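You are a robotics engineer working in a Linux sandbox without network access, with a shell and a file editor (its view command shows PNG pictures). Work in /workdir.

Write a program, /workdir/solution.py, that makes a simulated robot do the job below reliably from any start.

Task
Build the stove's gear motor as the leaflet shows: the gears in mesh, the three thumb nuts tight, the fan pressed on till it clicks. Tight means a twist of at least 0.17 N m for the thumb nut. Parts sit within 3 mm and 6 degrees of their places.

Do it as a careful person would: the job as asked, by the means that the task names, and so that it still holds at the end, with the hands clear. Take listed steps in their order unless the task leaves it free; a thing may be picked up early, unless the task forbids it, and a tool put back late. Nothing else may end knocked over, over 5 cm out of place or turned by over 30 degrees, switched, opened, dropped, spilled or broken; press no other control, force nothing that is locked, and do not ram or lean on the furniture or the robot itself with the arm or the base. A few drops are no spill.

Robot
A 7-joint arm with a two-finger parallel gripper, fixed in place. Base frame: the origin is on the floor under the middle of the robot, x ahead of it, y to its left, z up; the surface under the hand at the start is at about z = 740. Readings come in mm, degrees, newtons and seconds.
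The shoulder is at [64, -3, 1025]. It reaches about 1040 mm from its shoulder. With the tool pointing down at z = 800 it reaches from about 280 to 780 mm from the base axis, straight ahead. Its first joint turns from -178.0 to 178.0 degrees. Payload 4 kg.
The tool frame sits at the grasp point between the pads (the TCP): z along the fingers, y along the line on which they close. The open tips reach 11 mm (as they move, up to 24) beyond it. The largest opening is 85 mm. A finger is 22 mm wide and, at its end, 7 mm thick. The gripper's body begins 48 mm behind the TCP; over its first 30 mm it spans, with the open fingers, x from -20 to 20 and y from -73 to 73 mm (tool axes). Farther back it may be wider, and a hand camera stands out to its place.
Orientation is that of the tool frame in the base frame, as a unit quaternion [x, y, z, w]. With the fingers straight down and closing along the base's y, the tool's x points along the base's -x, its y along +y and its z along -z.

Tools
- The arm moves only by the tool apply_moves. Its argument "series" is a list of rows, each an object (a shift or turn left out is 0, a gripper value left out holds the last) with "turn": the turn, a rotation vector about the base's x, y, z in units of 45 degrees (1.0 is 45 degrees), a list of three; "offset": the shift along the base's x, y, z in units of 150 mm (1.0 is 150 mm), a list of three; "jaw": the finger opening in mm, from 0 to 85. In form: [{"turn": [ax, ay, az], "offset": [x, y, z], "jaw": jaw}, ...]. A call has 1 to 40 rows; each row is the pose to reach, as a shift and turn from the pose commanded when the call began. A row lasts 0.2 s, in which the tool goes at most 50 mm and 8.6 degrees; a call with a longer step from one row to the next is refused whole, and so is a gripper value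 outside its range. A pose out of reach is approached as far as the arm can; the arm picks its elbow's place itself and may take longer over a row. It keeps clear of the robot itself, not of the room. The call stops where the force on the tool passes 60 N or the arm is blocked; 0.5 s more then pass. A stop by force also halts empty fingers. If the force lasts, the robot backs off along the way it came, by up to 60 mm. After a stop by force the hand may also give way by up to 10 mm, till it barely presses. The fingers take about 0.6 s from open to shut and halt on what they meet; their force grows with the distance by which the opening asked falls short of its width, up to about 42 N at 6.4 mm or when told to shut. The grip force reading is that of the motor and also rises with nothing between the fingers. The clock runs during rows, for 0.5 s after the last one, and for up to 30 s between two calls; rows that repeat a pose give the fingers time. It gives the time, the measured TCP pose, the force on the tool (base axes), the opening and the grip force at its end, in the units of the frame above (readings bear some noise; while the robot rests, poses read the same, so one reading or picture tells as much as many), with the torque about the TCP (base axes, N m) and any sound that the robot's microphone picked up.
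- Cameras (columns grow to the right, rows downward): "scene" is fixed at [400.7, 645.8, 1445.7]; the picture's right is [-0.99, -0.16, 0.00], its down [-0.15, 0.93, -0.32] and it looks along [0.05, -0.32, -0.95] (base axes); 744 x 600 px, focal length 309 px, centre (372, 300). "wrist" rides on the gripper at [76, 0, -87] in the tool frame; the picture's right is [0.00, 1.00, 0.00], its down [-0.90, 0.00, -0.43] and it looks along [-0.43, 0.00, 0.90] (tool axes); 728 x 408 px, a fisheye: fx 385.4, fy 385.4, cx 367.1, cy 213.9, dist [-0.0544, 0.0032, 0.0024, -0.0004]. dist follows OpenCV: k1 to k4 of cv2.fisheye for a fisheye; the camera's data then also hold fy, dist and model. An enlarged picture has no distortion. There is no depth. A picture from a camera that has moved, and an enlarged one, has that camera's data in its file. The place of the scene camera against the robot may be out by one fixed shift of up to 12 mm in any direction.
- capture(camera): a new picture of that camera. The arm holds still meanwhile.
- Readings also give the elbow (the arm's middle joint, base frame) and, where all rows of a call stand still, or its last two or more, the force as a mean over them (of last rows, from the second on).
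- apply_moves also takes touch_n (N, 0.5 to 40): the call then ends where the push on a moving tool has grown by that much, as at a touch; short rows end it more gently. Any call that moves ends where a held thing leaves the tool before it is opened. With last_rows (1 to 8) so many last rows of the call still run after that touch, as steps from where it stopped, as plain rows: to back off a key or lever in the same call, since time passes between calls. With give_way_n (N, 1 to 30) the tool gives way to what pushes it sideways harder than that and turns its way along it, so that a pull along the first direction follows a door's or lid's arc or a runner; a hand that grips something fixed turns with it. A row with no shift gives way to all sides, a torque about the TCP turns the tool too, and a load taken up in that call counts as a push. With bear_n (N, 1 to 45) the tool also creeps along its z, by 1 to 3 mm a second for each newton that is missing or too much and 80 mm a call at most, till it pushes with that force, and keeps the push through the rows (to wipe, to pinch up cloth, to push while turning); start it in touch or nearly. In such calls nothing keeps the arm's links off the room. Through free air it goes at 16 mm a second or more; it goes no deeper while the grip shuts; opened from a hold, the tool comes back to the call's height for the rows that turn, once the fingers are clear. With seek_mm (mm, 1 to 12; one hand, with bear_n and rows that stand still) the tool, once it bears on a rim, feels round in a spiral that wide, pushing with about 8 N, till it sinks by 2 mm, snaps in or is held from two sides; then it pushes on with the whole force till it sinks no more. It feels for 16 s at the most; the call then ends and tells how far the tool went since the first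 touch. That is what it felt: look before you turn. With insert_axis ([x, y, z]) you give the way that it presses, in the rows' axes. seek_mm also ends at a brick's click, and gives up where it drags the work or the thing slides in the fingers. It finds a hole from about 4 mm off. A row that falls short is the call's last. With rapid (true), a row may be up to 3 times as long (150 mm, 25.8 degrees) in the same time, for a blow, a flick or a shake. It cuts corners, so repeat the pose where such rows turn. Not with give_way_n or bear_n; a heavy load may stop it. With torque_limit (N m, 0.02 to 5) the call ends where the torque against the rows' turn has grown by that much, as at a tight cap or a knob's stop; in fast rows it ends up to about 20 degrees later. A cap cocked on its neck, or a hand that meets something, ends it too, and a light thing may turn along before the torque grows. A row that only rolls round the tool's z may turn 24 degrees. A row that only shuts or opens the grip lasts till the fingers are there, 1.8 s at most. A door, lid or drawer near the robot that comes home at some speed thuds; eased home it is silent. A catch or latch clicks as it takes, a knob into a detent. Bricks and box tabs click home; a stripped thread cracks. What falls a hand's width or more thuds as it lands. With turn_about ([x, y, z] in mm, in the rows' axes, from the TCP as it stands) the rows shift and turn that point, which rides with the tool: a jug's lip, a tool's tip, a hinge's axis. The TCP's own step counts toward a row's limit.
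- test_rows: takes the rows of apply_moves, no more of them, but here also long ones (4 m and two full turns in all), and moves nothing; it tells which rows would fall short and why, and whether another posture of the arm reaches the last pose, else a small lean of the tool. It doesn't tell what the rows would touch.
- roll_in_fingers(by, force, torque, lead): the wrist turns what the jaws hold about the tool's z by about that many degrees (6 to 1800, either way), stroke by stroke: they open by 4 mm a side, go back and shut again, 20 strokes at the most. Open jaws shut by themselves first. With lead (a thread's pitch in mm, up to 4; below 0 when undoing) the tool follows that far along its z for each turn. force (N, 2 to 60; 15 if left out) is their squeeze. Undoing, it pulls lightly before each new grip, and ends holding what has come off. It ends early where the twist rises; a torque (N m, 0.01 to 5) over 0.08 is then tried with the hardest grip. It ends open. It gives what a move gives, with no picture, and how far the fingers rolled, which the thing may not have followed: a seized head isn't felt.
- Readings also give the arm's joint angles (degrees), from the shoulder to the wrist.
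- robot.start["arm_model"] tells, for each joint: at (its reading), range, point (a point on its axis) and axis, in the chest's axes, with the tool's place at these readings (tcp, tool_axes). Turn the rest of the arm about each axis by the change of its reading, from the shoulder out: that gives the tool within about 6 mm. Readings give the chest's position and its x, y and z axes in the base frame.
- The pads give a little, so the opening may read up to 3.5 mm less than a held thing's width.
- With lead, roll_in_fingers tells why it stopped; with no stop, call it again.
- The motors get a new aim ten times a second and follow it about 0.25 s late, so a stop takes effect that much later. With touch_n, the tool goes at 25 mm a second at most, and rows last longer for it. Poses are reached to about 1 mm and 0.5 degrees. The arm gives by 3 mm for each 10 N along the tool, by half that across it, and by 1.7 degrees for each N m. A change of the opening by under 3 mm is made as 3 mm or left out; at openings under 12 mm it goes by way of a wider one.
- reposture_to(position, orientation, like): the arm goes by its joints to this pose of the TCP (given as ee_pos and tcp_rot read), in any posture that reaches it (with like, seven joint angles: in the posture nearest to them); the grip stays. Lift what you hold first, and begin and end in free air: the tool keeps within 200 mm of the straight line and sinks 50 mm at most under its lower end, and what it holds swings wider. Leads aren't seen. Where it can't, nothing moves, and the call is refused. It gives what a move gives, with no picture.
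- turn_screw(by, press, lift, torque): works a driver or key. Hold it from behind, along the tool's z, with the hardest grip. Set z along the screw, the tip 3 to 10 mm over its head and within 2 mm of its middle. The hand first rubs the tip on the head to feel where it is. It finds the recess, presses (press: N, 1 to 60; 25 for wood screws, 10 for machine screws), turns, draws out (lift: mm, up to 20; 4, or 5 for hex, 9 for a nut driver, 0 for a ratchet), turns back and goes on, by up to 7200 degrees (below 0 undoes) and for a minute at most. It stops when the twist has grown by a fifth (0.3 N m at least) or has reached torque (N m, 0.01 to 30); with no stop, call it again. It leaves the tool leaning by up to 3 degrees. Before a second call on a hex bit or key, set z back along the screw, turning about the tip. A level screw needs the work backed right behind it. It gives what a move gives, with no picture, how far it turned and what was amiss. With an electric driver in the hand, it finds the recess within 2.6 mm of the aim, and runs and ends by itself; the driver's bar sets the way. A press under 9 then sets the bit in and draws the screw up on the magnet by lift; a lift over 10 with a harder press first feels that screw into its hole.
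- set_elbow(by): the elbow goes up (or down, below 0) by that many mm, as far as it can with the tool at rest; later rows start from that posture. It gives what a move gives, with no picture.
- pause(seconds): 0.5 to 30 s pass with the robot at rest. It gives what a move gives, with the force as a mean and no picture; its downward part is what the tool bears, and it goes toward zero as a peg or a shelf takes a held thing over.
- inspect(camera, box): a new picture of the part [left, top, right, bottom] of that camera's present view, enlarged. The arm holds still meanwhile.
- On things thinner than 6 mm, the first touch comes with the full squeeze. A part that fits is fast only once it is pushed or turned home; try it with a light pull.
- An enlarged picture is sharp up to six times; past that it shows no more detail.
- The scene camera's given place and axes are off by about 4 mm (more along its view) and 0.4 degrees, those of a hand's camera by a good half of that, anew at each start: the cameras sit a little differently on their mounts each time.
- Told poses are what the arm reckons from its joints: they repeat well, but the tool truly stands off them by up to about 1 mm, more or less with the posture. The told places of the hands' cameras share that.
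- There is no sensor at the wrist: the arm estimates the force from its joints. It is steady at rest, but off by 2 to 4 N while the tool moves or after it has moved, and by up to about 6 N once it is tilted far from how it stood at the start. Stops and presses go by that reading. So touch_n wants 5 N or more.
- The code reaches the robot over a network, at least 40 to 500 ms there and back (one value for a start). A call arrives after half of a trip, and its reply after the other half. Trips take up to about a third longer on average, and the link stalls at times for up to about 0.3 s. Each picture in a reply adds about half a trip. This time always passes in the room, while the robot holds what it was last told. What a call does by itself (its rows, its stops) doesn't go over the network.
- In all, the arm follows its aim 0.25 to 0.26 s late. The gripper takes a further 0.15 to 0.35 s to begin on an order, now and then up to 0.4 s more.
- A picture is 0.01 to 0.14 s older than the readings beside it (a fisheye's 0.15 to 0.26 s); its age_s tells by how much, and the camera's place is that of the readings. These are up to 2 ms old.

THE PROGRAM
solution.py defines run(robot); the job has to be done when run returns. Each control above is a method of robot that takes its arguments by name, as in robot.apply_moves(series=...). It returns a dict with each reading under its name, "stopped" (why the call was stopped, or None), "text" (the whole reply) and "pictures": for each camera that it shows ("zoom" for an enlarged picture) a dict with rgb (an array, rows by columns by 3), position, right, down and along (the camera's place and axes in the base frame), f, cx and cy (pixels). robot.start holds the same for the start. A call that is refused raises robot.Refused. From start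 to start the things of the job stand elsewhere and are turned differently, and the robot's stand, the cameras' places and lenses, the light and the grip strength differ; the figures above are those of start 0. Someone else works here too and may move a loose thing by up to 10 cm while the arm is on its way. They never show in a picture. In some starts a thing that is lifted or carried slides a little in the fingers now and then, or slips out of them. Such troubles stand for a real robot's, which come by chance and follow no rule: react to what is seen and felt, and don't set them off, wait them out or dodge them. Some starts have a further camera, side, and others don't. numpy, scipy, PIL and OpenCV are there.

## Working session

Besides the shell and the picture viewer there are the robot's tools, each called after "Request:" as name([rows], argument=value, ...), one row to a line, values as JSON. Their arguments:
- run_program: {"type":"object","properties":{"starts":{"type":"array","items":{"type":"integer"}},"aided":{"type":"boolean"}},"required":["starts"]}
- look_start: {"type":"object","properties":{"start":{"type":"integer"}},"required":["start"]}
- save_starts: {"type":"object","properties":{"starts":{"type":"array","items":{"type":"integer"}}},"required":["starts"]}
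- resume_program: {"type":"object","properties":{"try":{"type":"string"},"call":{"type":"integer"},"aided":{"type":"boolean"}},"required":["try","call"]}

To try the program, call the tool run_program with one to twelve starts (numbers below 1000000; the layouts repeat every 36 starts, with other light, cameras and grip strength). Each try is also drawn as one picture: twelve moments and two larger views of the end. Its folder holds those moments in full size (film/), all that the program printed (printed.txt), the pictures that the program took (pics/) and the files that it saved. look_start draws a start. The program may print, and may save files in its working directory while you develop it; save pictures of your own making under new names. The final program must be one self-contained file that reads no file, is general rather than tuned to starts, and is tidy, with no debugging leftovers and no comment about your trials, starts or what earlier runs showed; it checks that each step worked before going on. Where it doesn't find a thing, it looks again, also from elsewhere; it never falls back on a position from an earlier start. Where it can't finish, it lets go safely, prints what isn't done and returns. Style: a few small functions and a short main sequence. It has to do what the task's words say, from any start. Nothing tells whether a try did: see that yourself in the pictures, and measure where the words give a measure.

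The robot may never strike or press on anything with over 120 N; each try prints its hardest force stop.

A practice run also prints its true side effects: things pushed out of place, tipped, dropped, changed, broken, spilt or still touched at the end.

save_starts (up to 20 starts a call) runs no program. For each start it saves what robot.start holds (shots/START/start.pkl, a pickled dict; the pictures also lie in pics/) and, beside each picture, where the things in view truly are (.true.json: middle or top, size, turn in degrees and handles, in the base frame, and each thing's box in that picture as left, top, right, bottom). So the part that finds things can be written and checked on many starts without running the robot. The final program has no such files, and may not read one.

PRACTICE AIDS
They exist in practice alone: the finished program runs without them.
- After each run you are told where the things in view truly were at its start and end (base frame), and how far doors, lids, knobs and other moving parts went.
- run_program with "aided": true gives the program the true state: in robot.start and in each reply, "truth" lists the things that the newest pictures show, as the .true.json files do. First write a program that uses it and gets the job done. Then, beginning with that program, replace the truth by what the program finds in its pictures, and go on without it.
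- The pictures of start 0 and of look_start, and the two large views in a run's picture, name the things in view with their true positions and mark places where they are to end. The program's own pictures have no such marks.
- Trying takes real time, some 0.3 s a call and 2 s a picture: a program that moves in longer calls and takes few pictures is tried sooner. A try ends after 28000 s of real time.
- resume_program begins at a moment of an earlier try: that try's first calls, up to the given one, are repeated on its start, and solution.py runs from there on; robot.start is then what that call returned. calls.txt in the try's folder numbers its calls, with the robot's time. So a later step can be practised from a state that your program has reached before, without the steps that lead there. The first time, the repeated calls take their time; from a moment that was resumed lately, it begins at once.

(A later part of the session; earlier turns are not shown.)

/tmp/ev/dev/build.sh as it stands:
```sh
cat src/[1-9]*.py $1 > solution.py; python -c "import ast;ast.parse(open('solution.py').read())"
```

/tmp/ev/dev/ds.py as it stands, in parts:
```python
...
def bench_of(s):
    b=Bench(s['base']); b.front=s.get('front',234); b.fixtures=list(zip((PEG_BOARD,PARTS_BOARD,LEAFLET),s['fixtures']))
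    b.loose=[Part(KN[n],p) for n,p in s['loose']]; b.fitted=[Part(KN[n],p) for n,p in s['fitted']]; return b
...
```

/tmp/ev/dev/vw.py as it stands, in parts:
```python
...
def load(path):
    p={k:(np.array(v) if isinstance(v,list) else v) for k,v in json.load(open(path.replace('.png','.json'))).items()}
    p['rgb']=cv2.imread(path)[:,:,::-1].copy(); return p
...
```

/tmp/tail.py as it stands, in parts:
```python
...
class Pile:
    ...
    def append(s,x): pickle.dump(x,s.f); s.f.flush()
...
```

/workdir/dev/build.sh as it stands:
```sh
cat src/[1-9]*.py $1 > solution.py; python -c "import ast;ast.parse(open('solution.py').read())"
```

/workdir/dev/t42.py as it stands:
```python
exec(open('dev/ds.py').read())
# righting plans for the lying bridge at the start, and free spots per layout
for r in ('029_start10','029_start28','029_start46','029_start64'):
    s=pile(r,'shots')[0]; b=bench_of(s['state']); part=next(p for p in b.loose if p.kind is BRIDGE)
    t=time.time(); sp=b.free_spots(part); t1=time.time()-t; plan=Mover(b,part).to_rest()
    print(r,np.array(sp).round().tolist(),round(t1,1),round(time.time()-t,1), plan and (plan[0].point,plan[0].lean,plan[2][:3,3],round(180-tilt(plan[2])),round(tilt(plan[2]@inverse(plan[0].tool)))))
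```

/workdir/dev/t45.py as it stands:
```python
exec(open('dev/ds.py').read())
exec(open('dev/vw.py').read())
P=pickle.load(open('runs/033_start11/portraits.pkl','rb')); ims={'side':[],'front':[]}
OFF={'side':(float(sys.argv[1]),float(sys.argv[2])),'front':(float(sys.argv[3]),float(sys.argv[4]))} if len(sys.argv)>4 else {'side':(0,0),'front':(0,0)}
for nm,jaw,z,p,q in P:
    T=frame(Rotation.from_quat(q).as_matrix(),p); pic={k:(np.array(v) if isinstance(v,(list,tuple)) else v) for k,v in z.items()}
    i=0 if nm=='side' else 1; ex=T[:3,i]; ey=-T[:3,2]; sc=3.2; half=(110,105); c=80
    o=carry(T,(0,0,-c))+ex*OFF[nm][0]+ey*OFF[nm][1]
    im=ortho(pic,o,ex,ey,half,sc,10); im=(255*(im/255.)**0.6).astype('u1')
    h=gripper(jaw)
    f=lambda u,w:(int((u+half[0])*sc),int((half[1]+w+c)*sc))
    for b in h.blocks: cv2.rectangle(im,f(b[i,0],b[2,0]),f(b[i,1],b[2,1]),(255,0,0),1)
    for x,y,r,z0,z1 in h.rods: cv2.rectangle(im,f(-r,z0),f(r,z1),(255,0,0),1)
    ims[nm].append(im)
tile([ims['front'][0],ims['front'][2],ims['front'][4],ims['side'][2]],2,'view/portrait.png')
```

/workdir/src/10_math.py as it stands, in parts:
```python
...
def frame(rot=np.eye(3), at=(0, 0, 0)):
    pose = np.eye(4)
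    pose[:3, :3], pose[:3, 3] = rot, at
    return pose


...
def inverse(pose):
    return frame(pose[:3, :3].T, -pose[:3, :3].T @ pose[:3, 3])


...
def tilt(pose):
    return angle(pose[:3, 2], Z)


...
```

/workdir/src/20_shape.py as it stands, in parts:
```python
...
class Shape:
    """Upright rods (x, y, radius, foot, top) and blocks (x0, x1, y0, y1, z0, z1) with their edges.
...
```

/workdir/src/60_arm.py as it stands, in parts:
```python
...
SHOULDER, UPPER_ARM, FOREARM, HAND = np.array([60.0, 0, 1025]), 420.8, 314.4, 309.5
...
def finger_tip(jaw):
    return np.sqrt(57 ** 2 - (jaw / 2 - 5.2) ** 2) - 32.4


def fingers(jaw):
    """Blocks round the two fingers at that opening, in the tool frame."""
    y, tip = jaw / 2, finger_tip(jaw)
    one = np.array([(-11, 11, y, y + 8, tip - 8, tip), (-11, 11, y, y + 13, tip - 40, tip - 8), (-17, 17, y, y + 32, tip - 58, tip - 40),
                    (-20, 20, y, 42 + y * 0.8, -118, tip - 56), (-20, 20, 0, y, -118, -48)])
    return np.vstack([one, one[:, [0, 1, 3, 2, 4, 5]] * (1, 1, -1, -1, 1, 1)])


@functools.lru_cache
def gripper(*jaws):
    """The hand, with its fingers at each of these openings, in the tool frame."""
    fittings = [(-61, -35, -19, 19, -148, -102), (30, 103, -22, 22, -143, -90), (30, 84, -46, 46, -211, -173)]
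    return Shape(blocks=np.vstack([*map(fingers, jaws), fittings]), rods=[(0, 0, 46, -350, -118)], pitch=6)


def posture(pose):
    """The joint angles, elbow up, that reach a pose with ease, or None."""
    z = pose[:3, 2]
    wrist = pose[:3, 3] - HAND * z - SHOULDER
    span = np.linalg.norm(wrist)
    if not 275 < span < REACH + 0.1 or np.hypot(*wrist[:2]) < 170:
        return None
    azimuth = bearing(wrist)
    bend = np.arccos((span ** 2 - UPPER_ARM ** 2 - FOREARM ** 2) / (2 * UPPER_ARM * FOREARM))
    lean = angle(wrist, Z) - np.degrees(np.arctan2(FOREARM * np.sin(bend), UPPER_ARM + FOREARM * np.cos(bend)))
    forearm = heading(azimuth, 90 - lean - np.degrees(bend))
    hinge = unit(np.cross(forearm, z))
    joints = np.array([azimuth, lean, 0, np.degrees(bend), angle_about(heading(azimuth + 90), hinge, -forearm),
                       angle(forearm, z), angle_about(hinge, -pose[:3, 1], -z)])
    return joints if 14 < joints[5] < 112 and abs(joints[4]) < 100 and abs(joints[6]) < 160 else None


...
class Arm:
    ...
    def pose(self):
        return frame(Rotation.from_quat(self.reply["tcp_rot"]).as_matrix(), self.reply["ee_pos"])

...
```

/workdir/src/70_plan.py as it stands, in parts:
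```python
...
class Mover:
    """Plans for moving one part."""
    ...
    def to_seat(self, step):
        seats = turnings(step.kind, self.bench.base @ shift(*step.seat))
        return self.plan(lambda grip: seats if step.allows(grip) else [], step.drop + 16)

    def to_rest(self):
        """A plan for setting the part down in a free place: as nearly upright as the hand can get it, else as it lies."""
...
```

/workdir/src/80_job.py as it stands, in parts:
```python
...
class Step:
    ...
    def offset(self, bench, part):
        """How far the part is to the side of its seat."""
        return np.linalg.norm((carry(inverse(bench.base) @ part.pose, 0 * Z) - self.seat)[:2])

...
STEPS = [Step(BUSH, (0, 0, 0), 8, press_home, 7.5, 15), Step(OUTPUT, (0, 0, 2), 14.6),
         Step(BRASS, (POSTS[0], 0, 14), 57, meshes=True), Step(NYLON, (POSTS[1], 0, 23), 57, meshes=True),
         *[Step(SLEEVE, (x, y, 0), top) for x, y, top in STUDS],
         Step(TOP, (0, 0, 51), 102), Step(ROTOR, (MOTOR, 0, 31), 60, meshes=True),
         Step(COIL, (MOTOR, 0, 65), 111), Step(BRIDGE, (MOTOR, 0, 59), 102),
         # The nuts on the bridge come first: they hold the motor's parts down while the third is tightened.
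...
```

View /workdir/view/portrait.png

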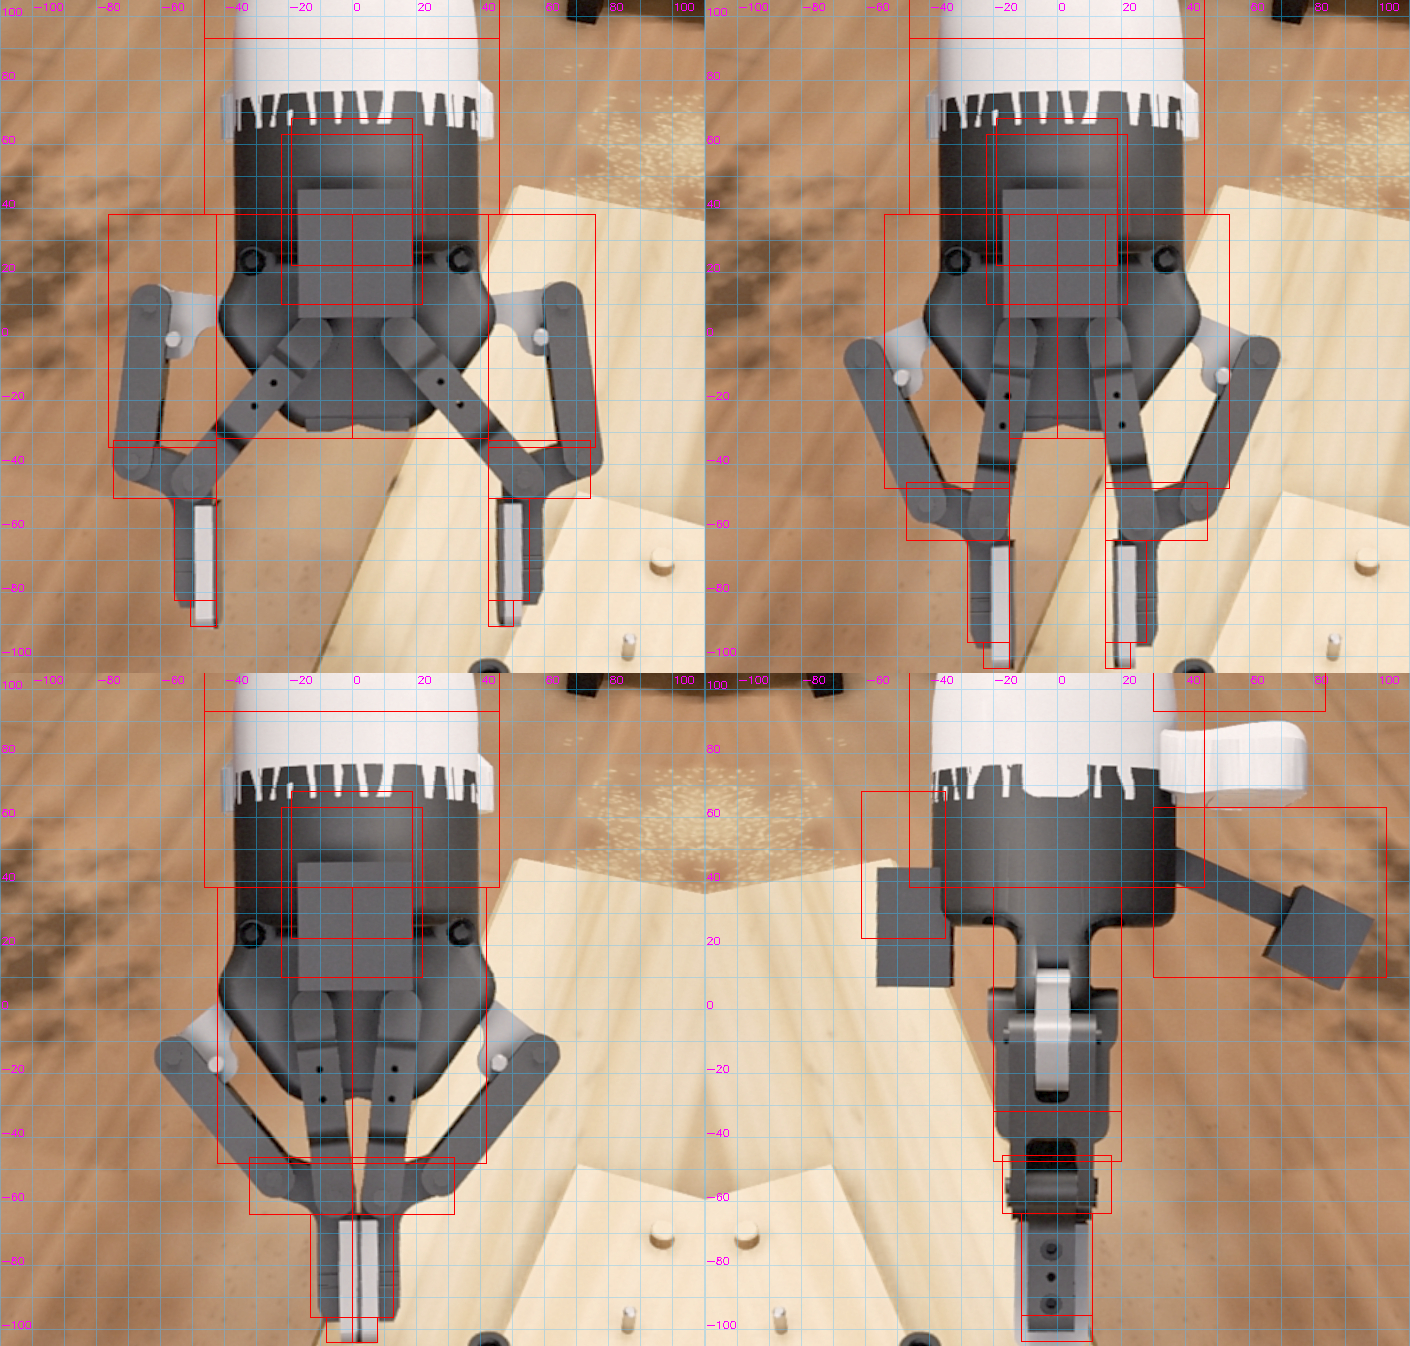

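```bash
cd /workdir; python - <<'E'
p='src/60_arm.py'; s=open(p).read()
a=s.index("def fingers(jaw):"); b=s.index("def posture(pose):")
s=s[:a]+'''def fingers(jaw):
    """Blocks round the two fingers and their slanting links at that opening, in the tool frame."""
    y, tip = jaw / 2, finger_tip(jaw)
    wide, back = np.linspace((y + 34, tip - 57), (min(63.5 + jaw / 6, y + 34 + 30), -62 - 0.29 * jaw), 4).T
    links = [(-14, 14, y, wide[i + 1], back[i + 1] if i < 2 else -99, back[i]) for i in range(3)]
    one = np.array([(-11, 11, y, y + 8, tip - 7, tip), (-11, 11, y, y + 13, tip - 40, tip - 7),
                    (-17, 17, y, y + 33, tip - 57, tip - 40), (-20, 20, y, y + 15, -88, tip - 57), *links])
    return np.vstack([one, one[:, [0, 1, 3, 2, 4, 5]] * (1, 1, -1, -1, 1, 1)])


@functools.lru_cache
def gripper(*jaws):
    """The hand, with its fingers at each of these openings, in the tool frame."""
    body = [(-20, 20, -43, 43, -106, -49), (-56, -32, -19, 19, -125, -87), (36, 64, -22, 22, -131, -105),
            (64, 100, -22, 22, -119, -86), (30, 80, -44, 44, -171, -141)]
    return Shape(blocks=np.vstack([*map(fingers, jaws), body]), rods=[(0, 0, 40, -150, -106), (0, 0, 46, -350, -150)], pitch=6)


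'''+s[b:]
s=s.replace("min(63.5 + jaw / 6, y + 34 + 30)","63.5 + jaw / 6")
open(p,'w').write(s)
E
sed -i "s/tile(\[ims\['front'\]\[0\]/tile([ims['front'][1]/" dev/t45.py; python dev/t45.py 0 0 1.5 0; python dev/t42.py; cat dev/t33.py
```

```text
029_start10 [[623.0, 7.0, 740.0], [510.0, 120.0, 740.0], [397.0, 460.0, 752.0]] 0.2 14.6 (array([ 0., 44., 11.]), np.float64(-75.0), array([671.15, -12.55, 769.63]), 46, 30)
029_start28 [[396.0, 145.0, 740.0], [416.0, 205.0, 740.0], [575.0, -76.0, 752.0], [595.0, -136.0, 752.0]] 0.3 2.8 (array([ 0., 44., 11.]), np.float64(-75.0), array([446.69, 246.97, 764.01]), 61, 15)
029_start46 [[623.0, 7.0, 740.0], [510.0, 120.0, 740.0]] 0.2 2.7 (array([ 0., 44., 11.]), np.float64(-75.0), array([671.28, -12.83, 769.63]), 46, 30)
029_start64 [[396.0, 144.0, 740.0], [416.0, 204.0, 740.0], [556.0, -56.0, 752.0], [576.0, -137.0, 752.0]] 0.3 2.8 (array([ 0., 44., 11.]), np.float64(-75.0), array([446.71, 246.03, 764.01]), 61, 15)
"Can every seat be reached in every layout?"
exec(open('dev/ds.py').read())
for s in map(int,sys.argv[1:]):
    _,base=spot_base(View(load(f'shots/{s}/pics/000_scene.png')))
    b=Bench(base); out=[]
    for st in STEPS:
        part=Part(st.kind,b.base@shift(*st.seat)); m=Mover(b,part); seats=turnings(st.kind,part.pose)
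        g=next((g for g in grips(st.kind) if st.allows(g) and m.best_tool(g,seats,st.drop+16,0.3)[1] is not None),None)
        if g is None or g.lean: out.append((st.kind.name,g and float(g.lean)))
        if st.finish is press_home and m.best_tool(Grip((0,0,st.kind.shape.high[2]),0,0,0),turnings(BUSH,part.pose),25,0)[1] is None: out.append(('press',st.kind.name))
        b.fitted.append(part)
    print(s,[int(np.linalg.norm((carry(base,p)-SHOULDER)[:2])) for p in STUDS],out,flush=True)
```

View /workdir/view/portrait.png

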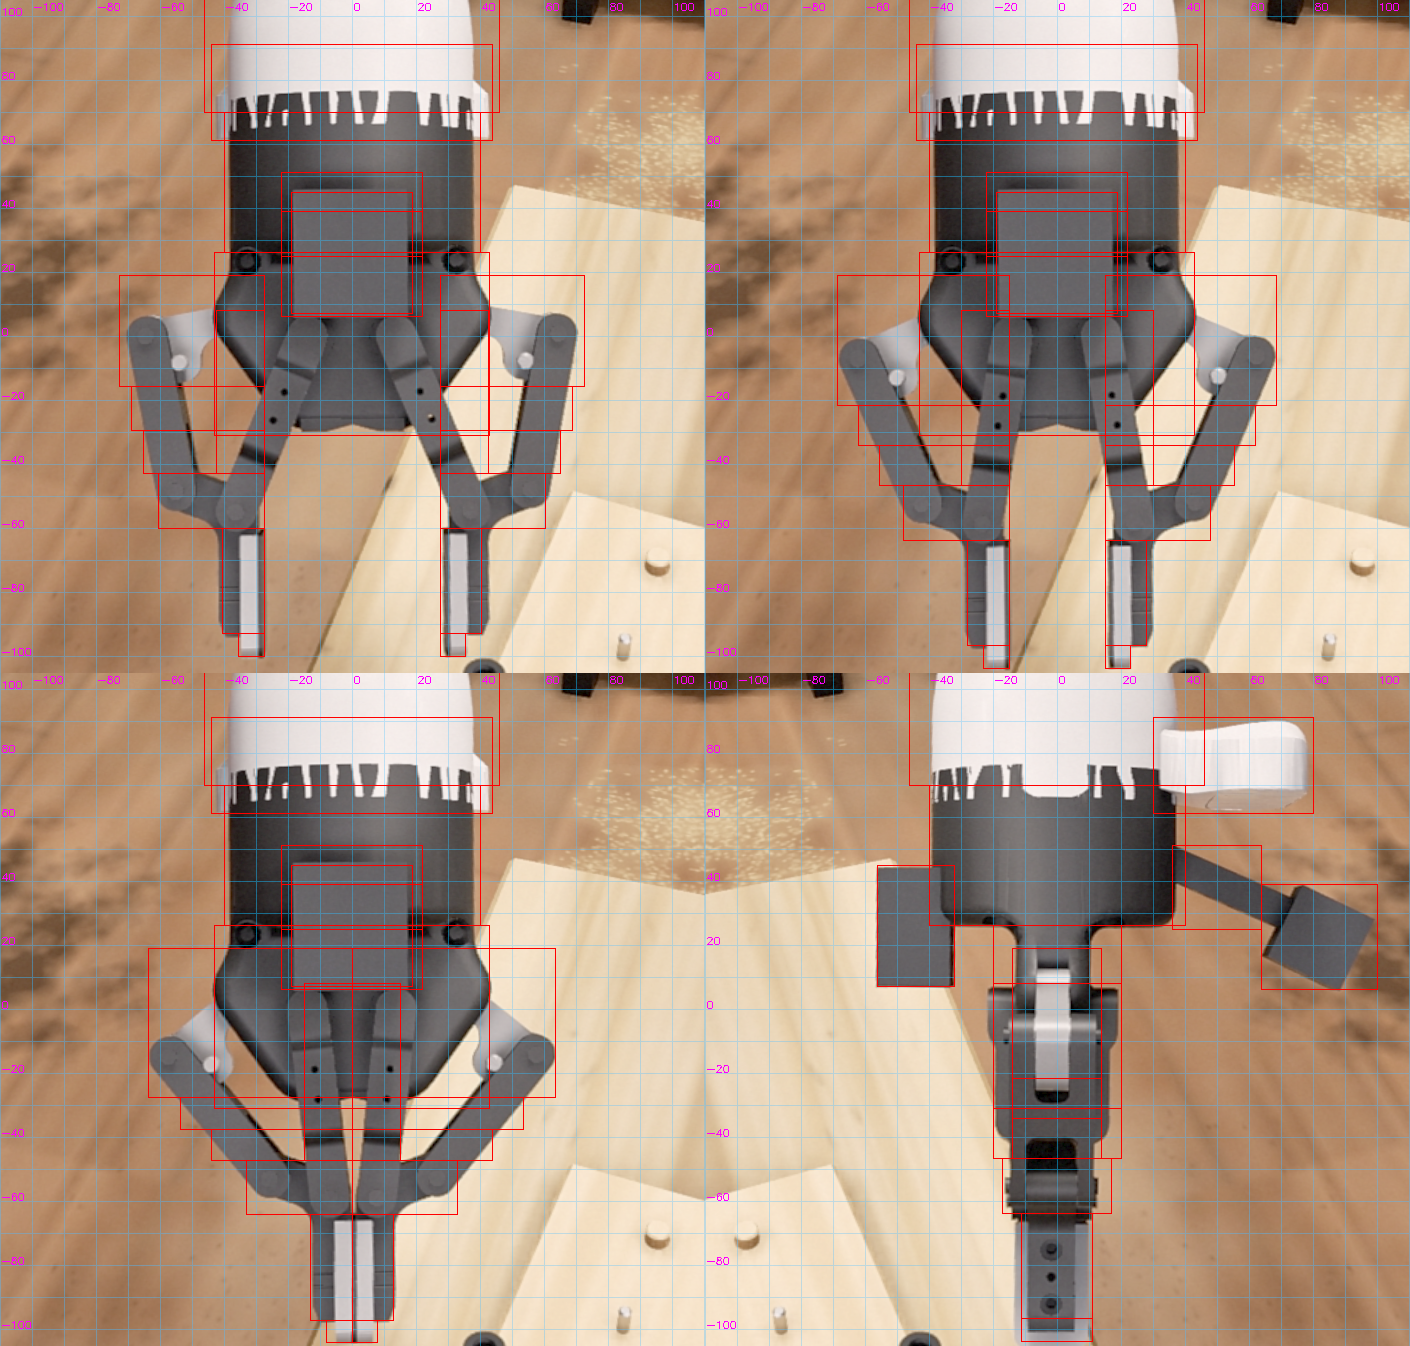

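```bash
cd /workdir; sed -i 's/st.drop+16,0.3)/st.drop+16)/; s/part.pose),25,0)/part.pose),25)/' dev/t33.py
cat > dev/t46.py <<'E'
"plans for every recorded step with the present model"
exec(open('dev/ds.py').read())
F=sorted(glob.glob('runs/02[016]_*/states.pkl')+glob.glob('runs/031_*/states.pkl'))[int(sys.argv[1])::2]
for f in F:
    out=[]; t0=time.time()
    for s in pickle.load(open(f,'rb')):
        b=bench_of(s); st=STEPS[len(b.fitted)]; ps=[p for p in b.loose if p.kind is st.kind]
        if not ps: continue
        part=min(ps,key=lambda part: st.offset(b,part)/1000-abs(part.pose[2,2])); m=Mover(b,part)
        if not m.to_seat(st):
            pl=m.to_rest(); out.append(f"{st.kind.name}:t{tilt(part.pose):.0f}:r{np.linalg.norm((part.middle-SHOULDER)[:2]):.0f}:"+('NONE' if not pl else f"rest{tilt(pl[2]@inverse(pl[0].tool)):.0f}"))
    print(f.split('/')[1],f'{time.time()-t0:.0f}s',*out,flush=True)
E
(timeout 560 python dev/t33.py $(seq 0 35) > /tmp/a.txt 2>&1 &); timeout 560 python dev/t46.py 0 > /tmp/b.txt 2>&1; cat /tmp/a.txt /tmp/b.txt
```

```text
0 [517, 574, 489] []
1 [608, 688, 606] []
2 [513, 573, 488] []
3 [514, 586, 504] []
4 [520, 571, 485] []
5 [567, 637, 553] []
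6 [530, 605, 523] []
7 [562, 646, 566] []
8 [523, 605, 524] []
9 [562, 619, 533] []
10 [575, 647, 564] []
11 [529, 579, 492] []
12 [565, 645, 564] []
13 [558, 660, 586] []
14 [567, 636, 552] []
15 [451, 530, 450] []
16 [512, 544, 456] []
17 [576, 619, 532] []
18 [571, 572, 485] []
19 [454, 519, 435] []
20 [524, 565, 478] []
21 [449, 521, 439] []
22 [591, 628, 540] []
23 [628, 697, 613] [('sleeve', -7.5)]
24 [525, 583, 498] []
25 [620, 685, 601] []
26 [530, 622, 544] []
27 [524, 609, 529] []
28 [579, 558, 475] []
29 [584, 618, 530] []
30 [519, 579, 493] []
31 [461, 507, 421] []
32 [558, 620, 535] []
33 [455, 513, 428] []
34 [575, 647, 564] []
35 [513, 583, 500] []
020_start45 63s sleeve:t90:r608:rest0 nut:t3:r720:rest0
020_start51 14s bridge:t8:r819:rest0 nut:t90:r748:rest30
020_start63 17s sleeve:t90:r712:rest0 fan:t0:r823:rest0
020_start71 18s bush:t178:r698:rest105 nut:t0:r782:rest0 nut:t0:r774:rest0
021_start49 13s sleeve:t91:r650:rest7 nut:t62:r815:rest8
021_start57 12s
021_start64 14s bridge:t88:r324:rest15
021_start68 10s bush:t90:r484:rest0 nut:t0:r751:rest0
026_start73 13s bridge:t8:r918:rest0 nut:t0:r789:rest0 fan:t32:r839:rest0
026_start78 13s sleeve:t91:r367:NONE
026_start85 16s sleeve:t90:r650:rest8 nut:t0:r845:rest0 nut:t62:r815:rest8 fan:t0:r851:rest0
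026_start87 13s bridge:t8:r819:rest0 nut:t88:r748:rest30
031_start52 14s sleeve:t90:r415:rest0
031_start58 17s nut:t0:r749:rest0 nut:t0:r759:rest0
031_start70 14s nut:t0:r842:rest0 nut:t0:r824:rest0
031_start82 77s sleeve:t84:r563:NONE bridge:t88:r782:rest15 nut:t0:r659:rest0 nut:t4:r766:rest0 fan:t21:r860:rest0
```

```bash
cd /workdir; (timeout 570 python dev/t46.py 1 > /tmp/a.txt 2>&1 &); timeout 570 python dev/t30.py 5 70 > /tmp/b.txt 2>&1; cat /tmp/a.txt /tmp/b.txt
```

```text
020_start48 64s nut:t0:r846:rest0 fan:t0:r838:rest0
020_start55 13s sleeve:t90:r276:rest0
020_start65 20s output gear:t111:r747:rest30 sleeve:t90:r455:rest0 nut:t0:r730:rest0
021_start46 17s bridge:t87:r784:rest15 nut:t0:r767:rest0 fan:t21:r862:rest0
021_start56 17s sleeve:t90:r639:rest0 bridge:t84:r568:rest8
021_start62 20s nut:t0:r824:rest0 nut:t89:r686:rest0
021_start67 11s
026_start72 13s nut:t0:r774:rest0
026_start74 18s nut:t48:r690:rest0 fan:t31:r749:rest0
026_start83 16s nut:t3:r722:rest0
026_start86 15s nut:t0:r749:rest0 nut:t90:r755:rest8
031_start100 14s bridge:t88:r325:rest15
031_start53 15s nut:t53:r486:rest0
031_start59 11s bridge:t0:r878:rest0
031_start79 8s nut:t3:r772:rest0
NONE 021_start56 11 nut r 482 at [ 30. -36.  11.] 47 60s
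{'nut': '21/22', 'fan': '4/4', 'bush': '6/6', 'coil': '3/3', 'sleeve': '9/9', 'output gear': '4/4', 'bridge': '4/4', 'brass gear': '1/1', 'nylon gear': '7/7', 'rotor': '10/10'}
```

```bash
cd /workdir; pkill -f "dev/t4" ; sh dev/build.sh dev/r3.py
```

```text
(no output)
```

Request:
run_program(starts=[174,167,161,154,173,146,159,145], aided=true)

```text
start 174: the program ran to its end; ended at 1646 s after 531 calls; force stops 0; side effects: none; picture: runs/034_start174/film.png
truly, at the start (base frame, mm): flanged bush middle [185.0, 529.0, 759.0], turned -36.0 degrees; output gear middle [352.0, 300.0, 781.0], turned -157.0 degrees; brass gear middle [132.0, 402.0, 758.0], turned -121.0 degrees; nylon gear middle [234.0, 308.0, 753.0], turned -127.0 degrees; spacer sleeve middle [208.0, 626.0, 777.0], turned -142.0 degrees; spacer sleeve middle [359.0, 450.0, 777.0], turned -33.0 degrees; spacer sleeve middle [327.0, 193.0, 765.0], turned 117.0 degrees; motor rotor middle [46.0, 538.0, 780.0], turned -25.0 degrees; top plate middle [763.0, 171.0, 775.0], turned -46.0 degrees; motor coil middle [412.0, 155.0, 754.0], turned -82.0 degrees; bearing bridge middle [606.0, 319.0, 759.0], turned -2.0 degrees; thumb nut middle [691.0, 61.0, 759.0], turned -65.0 degrees; thumb nut middle [542.0, -57.0, 747.0], turned 46.0 degrees; thumb nut middle [844.0, 70.0, 759.0], turned -126.0 degrees; cooling fan middle [729.0, -136.0, 750.0], turned 93.0 degrees; peg board middle [286.0, 543.0, 761.0], turned -48.0 degrees
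truly, at the end (base frame, mm): output gear middle [436.0, 356.0, 807.0], turned -150.0 degrees; brass gear middle [461.0, 331.0, 796.0], turned 151.0 degrees; nylon gear middle [487.0, 305.0, 801.0], turned -158.0 degrees; spacer sleeve middle [480.0, 251.0, 789.0], turned 171.0 degrees; spacer sleeve middle [404.0, 387.0, 789.0], turned -4.0 degrees; spacer sleeve middle [542.0, 313.0, 789.0], turned 116.0 degrees; motor rotor middle [511.0, 282.0, 835.0], turned -60.0 degrees; top plate middle [462.0, 330.0, 826.0], turned -45.0 degrees; motor coil middle [521.0, 272.0, 839.0], turned -45.0 degrees; bearing bridge middle [511.0, 282.0, 842.0], turned -45.0 degrees; thumb nut middle [479.0, 250.0, 865.0], turned -39.0 degrees; thumb nut middle [541.0, 313.0, 865.0], turned 76.0 degrees; thumb nut middle [404.0, 387.0, 830.0], turned -91.0 degrees; cooling fan middle [511.0, 282.0, 876.0], turned 137.0 degrees; parts board middle [733.0, 98.0, 752.0], turned -46.0 degrees; gear motor leaflet middle [654.0, 599.0, 873.0], turned -48.0 degrees
The gear motor is built.

start 167: the program ran to its end; ended at 1734 s after 531 calls; force stops 0; side effects: none; picture: runs/034_start167/film.png
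truly, at the start (base frame, mm): flanged bush middle [502.0, 583.0, 747.0], turned -137.0 degrees; output gear middle [233.0, 500.0, 792.0], turned 161.0 degrees; brass gear middle [317.0, 395.0, 770.0], turned 22.0 degrees; nylon gear middle [462.0, 270.0, 753.0], turned 89.0 degrees; spacer sleeve middle [364.0, 311.0, 765.0], turned 134.0 degrees; spacer sleeve middle [370.0, 236.0, 765.0], turned -15.0 degrees; spacer sleeve middle [561.0, 553.0, 765.0], turned 45.0 degrees; motor rotor middle [559.0, 239.0, 780.0], turned 139.0 degrees; top plate middle [911.0, 177.0, 775.0], turned -55.0 degrees; motor coil middle [499.0, 164.0, 754.0], turned 68.0 degrees; bearing bridge middle [938.0, -32.0, 759.0], turned 133.0 degrees; thumb nut middle [741.0, -106.0, 747.0], turned 85.0 degrees; thumb nut middle [590.0, 129.0, 747.0], turned 166.0 degrees; thumb nut middle [644.0, 189.0, 747.0], turned 86.0 degrees; cooling fan middle [682.0, 74.0, 750.0], turned 164.0 degrees; peg board middle [320.0, 514.0, 761.0], turned -34.0 degrees
truly, at the end (base frame, mm): output gear middle [577.0, 357.0, 807.0], turned 114.0 degrees; brass gear middle [603.0, 331.0, 796.0], turned -47.0 degrees; nylon gear middle [628.0, 305.0, 801.0], turned 87.0 degrees; spacer sleeve middle [683.0, 313.0, 789.0], turned 120.0 degrees; spacer sleeve middle [621.0, 251.0, 789.0], turned -15.0 degrees; spacer sleeve middle [546.0, 388.0, 789.0], turned 0.0 degrees; motor rotor middle [652.0, 282.0, 835.0], turned 154.0 degrees; top plate middle [603.0, 331.0, 826.0], turned -45.0 degrees; motor coil middle [662.0, 271.0, 839.0], turned -45.0 degrees; bearing bridge middle [652.0, 282.0, 842.0], turned 135.0 degrees; thumb nut middle [546.0, 388.0, 830.0], turned 151.0 degrees; thumb nut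 middle [683.0, 313.0, 865.0], turned -163.0 degrees; thumb nut middle [621.0, 251.0, 865.0], turned -153.0 degrees; cooling fan middle [652.0, 282.0, 876.0], turned -178.0 degrees; parts board middle [870.0, 111.0, 752.0], turned -55.0 degrees; gear motor leaflet middle [848.0, 569.0, 873.0], turned -44.0 degrees
The gear motor is built.

start 161: the program ran to its end; ended at 1868 s after 552 calls; force stops 0; side effects: none; picture: runs/034_start161/film.png
truly, at the start (base frame, mm): flanged bush middle [430.0, 583.0, 747.0], turned 157.0 degrees; output gear middle [25.0, 571.0, 781.0], turned 115.0 degrees; brass gear middle [476.0, 521.0, 760.0], turned -43.0 degrees; nylon gear middle [227.0, 639.0, 765.0], turned 113.0 degrees; spacer sleeve middle [109.0, 478.0, 765.0], turned 24.0 degrees; spacer sleeve middle [232.0, 491.0, 777.0], turned 163.0 degrees; spacer sleeve middle [138.0, 623.0, 777.0], turned -67.0 degrees; motor rotor middle [310.0, 363.0, 780.0], turned -173.0 degrees; top plate middle [702.0, 260.0, 775.0], turned -47.0 degrees; motor coil middle [445.0, 236.0, 754.0], turned -165.0 degrees; bearing bridge middle [653.0, 66.0, 771.0], turned -83.0 degrees; thumb nut middle [695.0, -63.0, 747.0], turned 49.0 degrees; thumb nut middle [530.0, 119.0, 751.0], turned -55.0 degrees; thumb nut middle [593.0, 408.0, 747.0], turned 128.0 degrees; cooling fan middle [775.0, 25.0, 750.0], turned -29.0 degrees; peg board middle [190.0, 565.0, 761.0], turned -53.0 degrees
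truly, at the end (base frame, mm): output gear middle [436.0, 427.0, 807.0], turned 65.0 degrees; brass gear middle [461.0, 402.0, 796.0], turned 12.0 degrees; nylon gear middle [487.0, 376.0, 801.0], turned 93.0 degrees; motor rotor middle [511.0, 353.0, 835.0], turned 172.0 degrees; top plate middle [462.0, 401.0, 826.0], turned -45.0 degrees; motor coil middle [521.0, 342.0, 839.0], turned -45.0 degrees; bearing bridge middle [510.0, 353.0, 842.0], turned -45.0 degrees; thumb nut middle [541.0, 383.0, 865.0], turned 88.0 degrees; thumb nut middle [404.0, 458.0, 830.0], turned 111.0 degrees; thumb nut middle [479.0, 321.0, 865.0], turned 97.0 degrees; cooling fan middle [511.0, 353.0, 876.0], turned 15.0 degrees; gear motor leaflet middle [688.0, 573.0, 873.0], turned -40.0 degrees; parts board middle [671.0, 189.0, 752.0], turned -47.0 degrees
The gear motor is built.

start 154: the program ran to its end; ended at 1918 s after 625 calls; force stops 0; side effects: none; picture: runs/034_start154/film.png
truly, at the start (base frame, mm): flanged bush middle [146.0, 494.0, 747.0], turned 102.0 degrees; output gear middle [387.0, 281.0, 781.0], turned -65.0 degrees; brass gear middle [470.0, 495.0, 770.0], turned 62.0 degrees; nylon gear middle [483.0, 209.0, 753.0], turned -4.0 degrees; spacer sleeve middle [178.0, 438.0, 765.0], turned 63.0 degrees; spacer sleeve middle [409.0, 176.0, 765.0], turned 126.0 degrees; spacer sleeve middle [326.0, 493.0, 777.0], turned 45.0 degrees; motor rotor middle [233.0, 337.0, 780.0], turned 118.0 degrees; top plate middle [857.0, 161.0, 775.0], turned -54.0 degrees; motor coil middle [617.0, 116.0, 758.0], turned -104.0 degrees; bearing bridge middle [834.0, -122.0, 750.0], turned -90.0 degrees; thumb nut middle [640.0, -63.0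, 747.0], turned 161.0 degrees; thumb nut middle [826.0, 48.0, 759.0], turned -177.0 degrees; thumb nut middle [708.0, 131.0, 759.0], turned -131.0 degrees; cooling fan middle [921.0, -24.0, 757.0], turned -174.0 degrees; peg board middle [362.0, 473.0, 761.0], turned -39.0 degrees
truly, at the end (base frame, mm): output gear middle [542.0, 321.0, 807.0], turned -70.0 degrees; brass gear middle [567.0, 296.0, 796.0], turned 0.0 degrees; nylon gear middle [593.0, 270.0, 801.0], turned -1.0 degrees; spacer sleeve middle [586.0, 216.0, 789.0], turned 3.0 degrees; spacer sleeve middle [510.0, 353.0, 789.0], turned 97.0 degrees; motor rotor middle [617.0, 247.0, 835.0], turned 103.0 degrees; top plate middle [568.0, 295.0, 826.0], turned -45.0 degrees; motor coil middle [627.0, 236.0, 839.0], turned -45.0 degrees; bearing bridge middle [617.0, 247.0, 842.0], turned 135.0 degrees; thumb nut middle [510.0, 352.0, 830.0], turned -148.0 degrees; thumb nut middle [647.0, 278.0, 865.0], turned -130.0 degrees; thumb nut middle [585.0, 215.0, 865.0], turned -116.0 degrees; cooling fan middle [617.0, 247.0, 876.0], turned 148.0 degrees; gear motor leaflet middle [674.0, 556.0, 873.0], turned -44.0 degrees; parts board middle [817.0, 94.0, 752.0], turned -54.0 degrees; peg board middle [362.0, 473.0, 761.0], turned -39.0 degrees
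The gear motor is built.

start 173: the program ran to its end; ended at 1721 s after 585 calls; force stops 0; side effects: none; picture: runs/034_start173/film.png
truly, at the start (base frame, mm): flanged bush middle [311.0, 565.0, 747.0], turned 57.0 degrees; output gear middle [276.0, 716.0, 759.0], turned -135.0 degrees; brass gear middle [252.0, 369.0, 758.0], turned -129.0 degrees; nylon gear middle [575.0, 445.0, 753.0], turned 94.0 degrees; spacer sleeve middle [296.0, 436.0, 765.0], turned 4.0 degrees; spacer sleeve middle [230.0, 423.0, 748.0], turned 28.0 degrees; spacer sleeve middle [186.0, 494.0, 777.0], turned -60.0 degrees; motor rotor middle [352.0, 679.0, 780.0], turned 35.0 degrees; top plate middle [693.0, 228.0, 775.0], turned -47.0 degrees; motor coil middle [447.0, 190.0, 754.0], turned -131.0 degrees; bearing bridge middle [322.0, 274.0, 759.0], turned -125.0 degrees; thumb nut middle [783.0, 106.0, 759.0], turned -134.0 degrees; thumb nut middle [731.0, 42.0, 759.0], turned 79.0 degrees; thumb nut middle [768.0, 7.0, 747.0], turned 10.0 degrees; cooling fan middle [588.0, -17.0, 750.0], turned -177.0 degrees
truly, at the end (base frame, mm): output gear middle [436.0, 427.0, 806.0], turned 9.0 degrees; brass gear middle [461.0, 402.0, 796.0], turned -85.0 degrees; nylon gear middle [486.0, 376.0, 801.0], turned 97.0 degrees; spacer sleeve middle [404.0, 459.0, 789.0], turned 34.0 degrees; spacer sleeve middle [479.0, 321.0, 789.0], turned -8.0 degrees; spacer sleeve middle [542.0, 384.0, 789.0], turned -91.0 degrees; motor rotor middle [511.0, 353.0, 835.0], turned 20.0 degrees; top plate middle [462.0, 401.0, 826.0], turned -45.0 degrees; motor coil middle [521.0, 342.0, 839.0], turned -45.0 degrees; bearing bridge middle [511.0, 353.0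, 842.0], turned -45.0 degrees; thumb nut middle [479.0, 321.0, 865.0], turned -119.0 degrees; thumb nut middle [541.0, 384.0, 865.0], turned 123.0 degrees; thumb nut middle [404.0, 458.0, 830.0], turned 75.0 degrees; cooling fan middle [511.0, 353.0, 876.0], turned -135.0 degrees; parts board middle [662.0, 156.0, 752.0], turned -47.0 degrees; gear motor leaflet middle [624.0, 652.0, 873.0], turned -39.0 degrees
The gear motor is built.

start 146: the program ran to its end; ended at 1775 s after 577 calls; force stops 0; side effects: none; picture: runs/034_start146/film.png
truly, at the start (base frame, mm): flanged bush middle [208.0, 407.0, 759.0], turned -82.0 degrees; output gear middle [307.0, 652.0, 781.0], turned -125.0 degrees; brass gear middle [73.0, 593.0, 758.0], turned -62.0 degrees; nylon gear middle [551.0, 436.0, 753.0], turned -94.0 degrees; spacer sleeve middle [269.0, 327.0, 765.0], turned -50.0 degrees; spacer sleeve middle [375.0, 293.0, 765.0], turned 160.0 degrees; spacer sleeve middle [194.0, 694.0, 765.0], turned 92.0 degrees; motor rotor middle [227.0, 494.0, 792.0], turned 45.0 degrees; top plate middle [687.0, 172.0, 775.0], turned -45.0 degrees; motor coil middle [379.0, 199.0, 754.0], turned 39.0 degrees; bearing bridge middle [587.0, 269.0, 759.0], turned 159.0 degrees; thumb nut middle [749.0, -22.0, 750.0], turned 20.0 degrees; thumb nut middle [647.0, -151.0, 747.0], turned 21.0 degrees; thumb nut middle [670.0, -13.0, 759.0], turned -163.0 degrees; cooling fan middle [807.0, 43.0, 760.0], turned 106.0 degrees; peg board middle [237.0, 513.0, 761.0], turned -45.0 degrees
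truly, at the end (base frame, mm): output gear middle [436.0, 357.0, 807.0], turned -143.0 degrees; brass gear middle [461.0, 331.0, 796.0], turned -143.0 degrees; nylon gear middle [487.0, 305.0, 801.0], turned -110.0 degrees; spacer sleeve middle [542.0, 313.0, 789.0], turned -79.0 degrees; spacer sleeve middle [405.0, 388.0, 789.0], turned -139.0 degrees; spacer sleeve middle [480.0, 251.0, 789.0], turned 47.0 degrees; motor rotor middle [510.0, 281.0, 835.0], turned 27.0 degrees; top plate middle [462.0, 330.0, 826.0], turned -45.0 degrees; motor coil middle [520.0, 270.0, 839.0], turned -45.0 degrees; bearing bridge middle [511.0, 282.0, 842.0], turned 135.0 degrees; thumb nut middle [404.0, 387.0, 830.0], turned 173.0 degrees; thumb nut middle [541.0, 313.0, 865.0], turned 83.0 degrees; thumb nut middle [479.0, 250.0, 865.0], turned -118.0 degrees; cooling fan middle [510.0, 281.0, 876.0], turned 177.0 degrees; parts board middle [657.0, 99.0, 752.0], turned -45.0 degrees; gear motor leaflet middle [626.0, 629.0, 873.0], turned -44.0 degrees
The gear motor is built.

start 159: the program ran to its end; ended at 1681 s after 552 calls; force stops 0; side effects: none; picture: runs/034_start159/film.png
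truly, at the start (base frame, mm): flanged bush middle [619.0, 269.0, 759.0], turned 105.0 degrees; output gear middle [401.0, 239.0, 781.0], turned -58.0 degrees; brass gear middle [331.0, 22.0, 758.0], turned -133.0 degrees; nylon gear middle [607.0, -118.0, 753.0], turned 173.0 degrees; spacer sleeve middle [402.0, -25.0, 765.0], turned -62.0 degrees; spacer sleeve middle [363.0, 309.0, 765.0], turned 135.0 degrees; spacer sleeve middle [561.0, 156.0, 777.0], turned -150.0 degrees; motor rotor middle [382.0, -117.0, 780.0], turned -47.0 degrees; top plate middle [609.0, -439.0, 775.0], turned -88.0 degrees; motor coil middle [355.0, -210.0, 754.0], turned 16.0 degrees; bearing bridge middle [569.0, -642.0, 766.0], turned 150.0 degrees; thumb nut middle [283.0, -263.0, 747.0], turned 115.0 degrees; thumb nut middle [464.0, -630.0, 752.0], turned -1.0 degrees; thumb nut middle [608.0, -277.0, 747.0], turned 3.0 degrees; cooling fan middle [304.0, -339.0, 750.0], turned -53.0 degrees
truly, at the end (base frame, mm): output gear middle [510.0, -106.0, 807.0], turned -106.0 degrees; brass gear middle [510.0, -142.0, 796.0], turned 169.0 degrees; nylon gear middle [510.0, -178.0, 801.0], turned 178.0 degrees; spacer sleeve middle [510.0, -62.0, 789.0], turned -107.0 degrees; spacer sleeve middle [466.0, -211.0, 789.0], turned 60.0 degrees; spacer sleeve middle [554.0, -212.0, 789.0], turned 165.0 degrees; motor rotor middle [510.0, -211.0, 835.0], turned -33.0 degrees; top plate middle [510.0, -142.0, 826.0], turned -90.0 degrees; motor coil middle [510.0, -226.0, 839.0], turned -91.0 degrees; bearing bridge middle [510.0, -211.0, 842.0], turned -90.0 degrees; thumb nut middle [554.0, -212.0, 865.0], turned 132.0 degrees; thumb nut middle [510.0, -62.0, 830.0], turned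 -144.0 degrees; thumb nut middle [466.0, -212.0, 865.0], turned 9.0 degrees; cooling fan middle [510.0, -211.0, 876.0], turned -31.0 degrees; gear motor leaflet middle [805.0, -84.0, 873.0], turned -104.0 degrees; parts board middle [538.0, -473.0, 752.0], turned -88.0 degrees
The gear motor is built.

start 145: the program ran to its end; ended at 2259 s after 810 calls; force stops 0; side effects: none; picture: runs/034_start145/film.png
truly, at the start (base frame, mm): flanged bush middle [592.0, 316.0, 747.0], turned -40.0 degrees; output gear middle [496.0, -43.0, 781.0], turned 15.0 degrees; brass gear middle [647.0, 95.0, 770.0], turned 174.0 degrees; nylon gear middle [758.0, -175.0, 753.0], turned 92.0 degrees; spacer sleeve middle [490.0, 170.0, 765.0], turned -11.0 degrees; spacer sleeve middle [794.0, 26.0, 765.0], turned -27.0 degrees; spacer sleeve middle [577.0, -66.0, 765.0], turned 154.0 degrees; motor rotor middle [564.0, -215.0, 780.0], turned -142.0 degrees; top plate middle [760.0, -439.0, 775.0], turned -83.0 degrees; motor coil middle [605.0, -456.0, 767.0], turned -59.0 degrees; bearing bridge middle [735.0, -623.0, 766.0], turned -162.0 degrees; thumb nut middle [622.0, -553.0, 759.0], turned 110.0 degrees; thumb nut middle [472.0, -307.0, 747.0], turned -95.0 degrees; thumb nut middle [473.0, -428.0, 747.0], turned -146.0 degrees; cooling fan middle [608.0, -636.0, 760.0], turned -28.0 degrees
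truly, at the end (base frame, mm): output gear middle [660.0, -106.0, 807.0], turned 12.0 degrees; brass gear middle [660.0, -142.0, 796.0], turned 109.0 degrees; nylon gear middle [660.0, -178.0, 801.0], turned 93.0 degrees; spacer sleeve middle [616.0, -212.0, 789.0], turned -41.0 degrees; spacer sleeve middle [704.0, -212.0, 789.0], turned -41.0 degrees; spacer sleeve middle [660.0, -62.0, 789.0], turned 124.0 degrees; motor rotor middle [661.0, -212.0, 835.0], turned -101.0 degrees; top plate middle [661.0, -143.0, 826.0], turned -90.0 degrees; motor coil middle [661.0, -227.0, 839.0], turned -91.0 degrees; bearing bridge middle [660.0, -212.0, 842.0], turned -90.0 degrees; thumb nut middle [704.0, -212.0, 865.0], turned -107.0 degrees; thumb nut middle [616.0, -212.0, 865.0], turned 131.0 degrees; thumb nut middle [660.0, -62.0, 830.0], turned -54.0 degrees; cooling fan middle [661.0, -212.0, 876.0], turned 107.0 degrees; parts board middle [692.0, -478.0, 752.0], turned -83.0 degrees; gear motor leaflet middle [992.0, -77.0, 873.0], turned -94.0 degrees
a part slipped from the fingers; looking again
a part slipped from the fingers; looking again
a part slipped from the fingers; looking again
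The gear motor is built.
```

```bash
cd /workdir; awk 'length>135 {print FILENAME":"FNR": "$0}' src/*.py | grep -v '#dev$'; sh dev/final.sh | grep -v "unused local"; cp solution.py dev/final_v2.py
echo; grep -h "last turn" runs/03[14]*/log.txt | awk '{printf "%s/%s ", $3,$4} END{print ""}'; echo; grep -c "HEARD.*snap" runs/03[14]*/log.txt | tr '\n' ' '; echo; grep -h HEARD runs/03[14]*/log.txt | sort | uniq -c; grep -h "roll " runs/034_start174/log.txt | cut -c1-250; grep -h "seated share" runs/03[14]*/log.txt | awk '{print $5}' | sort -n | sed -n '1p;2p;$p'; grep -h "seated share" runs/03[14]*/log.txt | awk '{print $3}' | sort -n | head -3; grep -A12 TROUBLE runs/034_start145/log.txt | grep "TROUBLE\|found\|set down\|push\|way" | cut -c1-150
```

```text
undefined []
unused ['_', 'run']
unused attrs [] []
lines 1594 long [] []

0.03/0.37 -0.03/0.13 -0.19/0.22 -0.12/0.05 -0.21/-0.09 -0.21/0.13 -0.02/0.22 0.02/0.54 0.11/0.40 0.11/0.30 0.10/0.55 0.10/0.16 0.07/0.22 0.05/0.37 -0.06/0.46 0.12/0.39 0.11/0.11 -0.06/-0.11 -0.03/0.30 -0.03/0.34 -0.04/0.27 0.08/0.34 0.03/0.18 0.13/0.26 0.05/0.35 -0.08/0.19 -0.03/0.17 -0.35/0.15 -0.41/0.30 -0.22/0.19 0.05/0.35 -0.06/0.33 -0.05/0.49 0.16/0.50 0.08/0.56 0.02/0.41 -0.23/0.01 -0.05/0.11 0.08/0.20 -0.11/0.29 0.06/0.31 0.08/0.44 -0.12/0.17 -0.17/0.12 -0.07/0.18 -0.19/0.35 -0.24/0.34 -0.07/0.25 

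runs/031_start100/log.txt:1 runs/031_start52/log.txt:1 runs/031_start53/log.txt:1 runs/031_start58/log.txt:1 runs/031_start59/log.txt:1 runs/031_start70/log.txt:1 runs/031_start79/log.txt:1 runs/031_start82/log.txt:1 runs/034_start145/log.txt:1 runs/034_start146/log.txt:1 runs/034_start154/log.txt:1 runs/034_start159/log.txt:1 runs/034_start161/log.txt:1 runs/034_start167/log.txt:1 runs/034_start173/log.txt:1 runs/034_start174/log.txt:1 
     16   HEARD heard: snap
  roll -2.00 37.10 fingers rolled: 920.0 | strokes: 6
  roll -3.10 36.50 fingers rolled: 900.0 | strokes: 6
  roll -3.40 36.50 fingers rolled: 321.0 | strokes: 4 | stopped: the twist at the wrist rose to the torque asked for
  roll -1.70 35.80 fingers rolled: 900.0 | strokes: 6
  roll -2.80 36.50 fingers rolled: 900.0 | strokes: 6
  roll -3.00 36.50 fingers rolled: 322.0 | strokes: 4 | stopped: the twist at the wrist rose to the torque asked for
  roll -0.90 37.10 fingers rolled: 920.0 | strokes: 6
  roll -4.00 36.50 fingers rolled: 900.0 | strokes: 6
  roll -4.00 36.50 fingers rolled: 322.0 | strokes: 4 | stopped: the twist at the wrist rose to the torque asked for
-1.37
-1.20
1.77
0.43
0.50
0.54
TROUBLE a part slipped from the fingers jaw 0.00 at (529.9 -277.4 849.1) t 1090.60
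 found nut 0.79 at (510.8 -332.8 747.2) tilt 178.81 [err 39 -26 0 t0]
 set down (495.9 -306.4 754.5) tilt 104.71 off 0.68 None
 found nut 0.75 at (487.6 -326.7 747.2) tilt 0.00 [err 1 -1 0 t0]
TROUBLE a part slipped from the fingers jaw 0.00 at (473.0 -429.1 802.6) t 1417.20
 found nut 0.75 at (503.4 -412.6 747.3) tilt 178.50 [err 0 -1 0 t180]
 set down (496.6 -425.7 754.4) tilt 89.60 off -1.47 None
 found nut 0.76 at (499.2 -429.2 751.8) tilt 88.51 [err 0 -0 -0 t90]
 set down (576.5 -306.3 747.1) tilt 0.12 off 0.09 None
 found nut 0.75 at (576.8 -306.5 747.1) tilt 0.00 [err 1 -0 0 t0]
TROUBLE a part slipped from the fingers jaw 0.00 at (576.6 -306.6 818.9) t 1596.10
 found nut 0.76 at (577.6 -307.1 747.2) tilt 0.00 [err 1 -0 0 t0]
```

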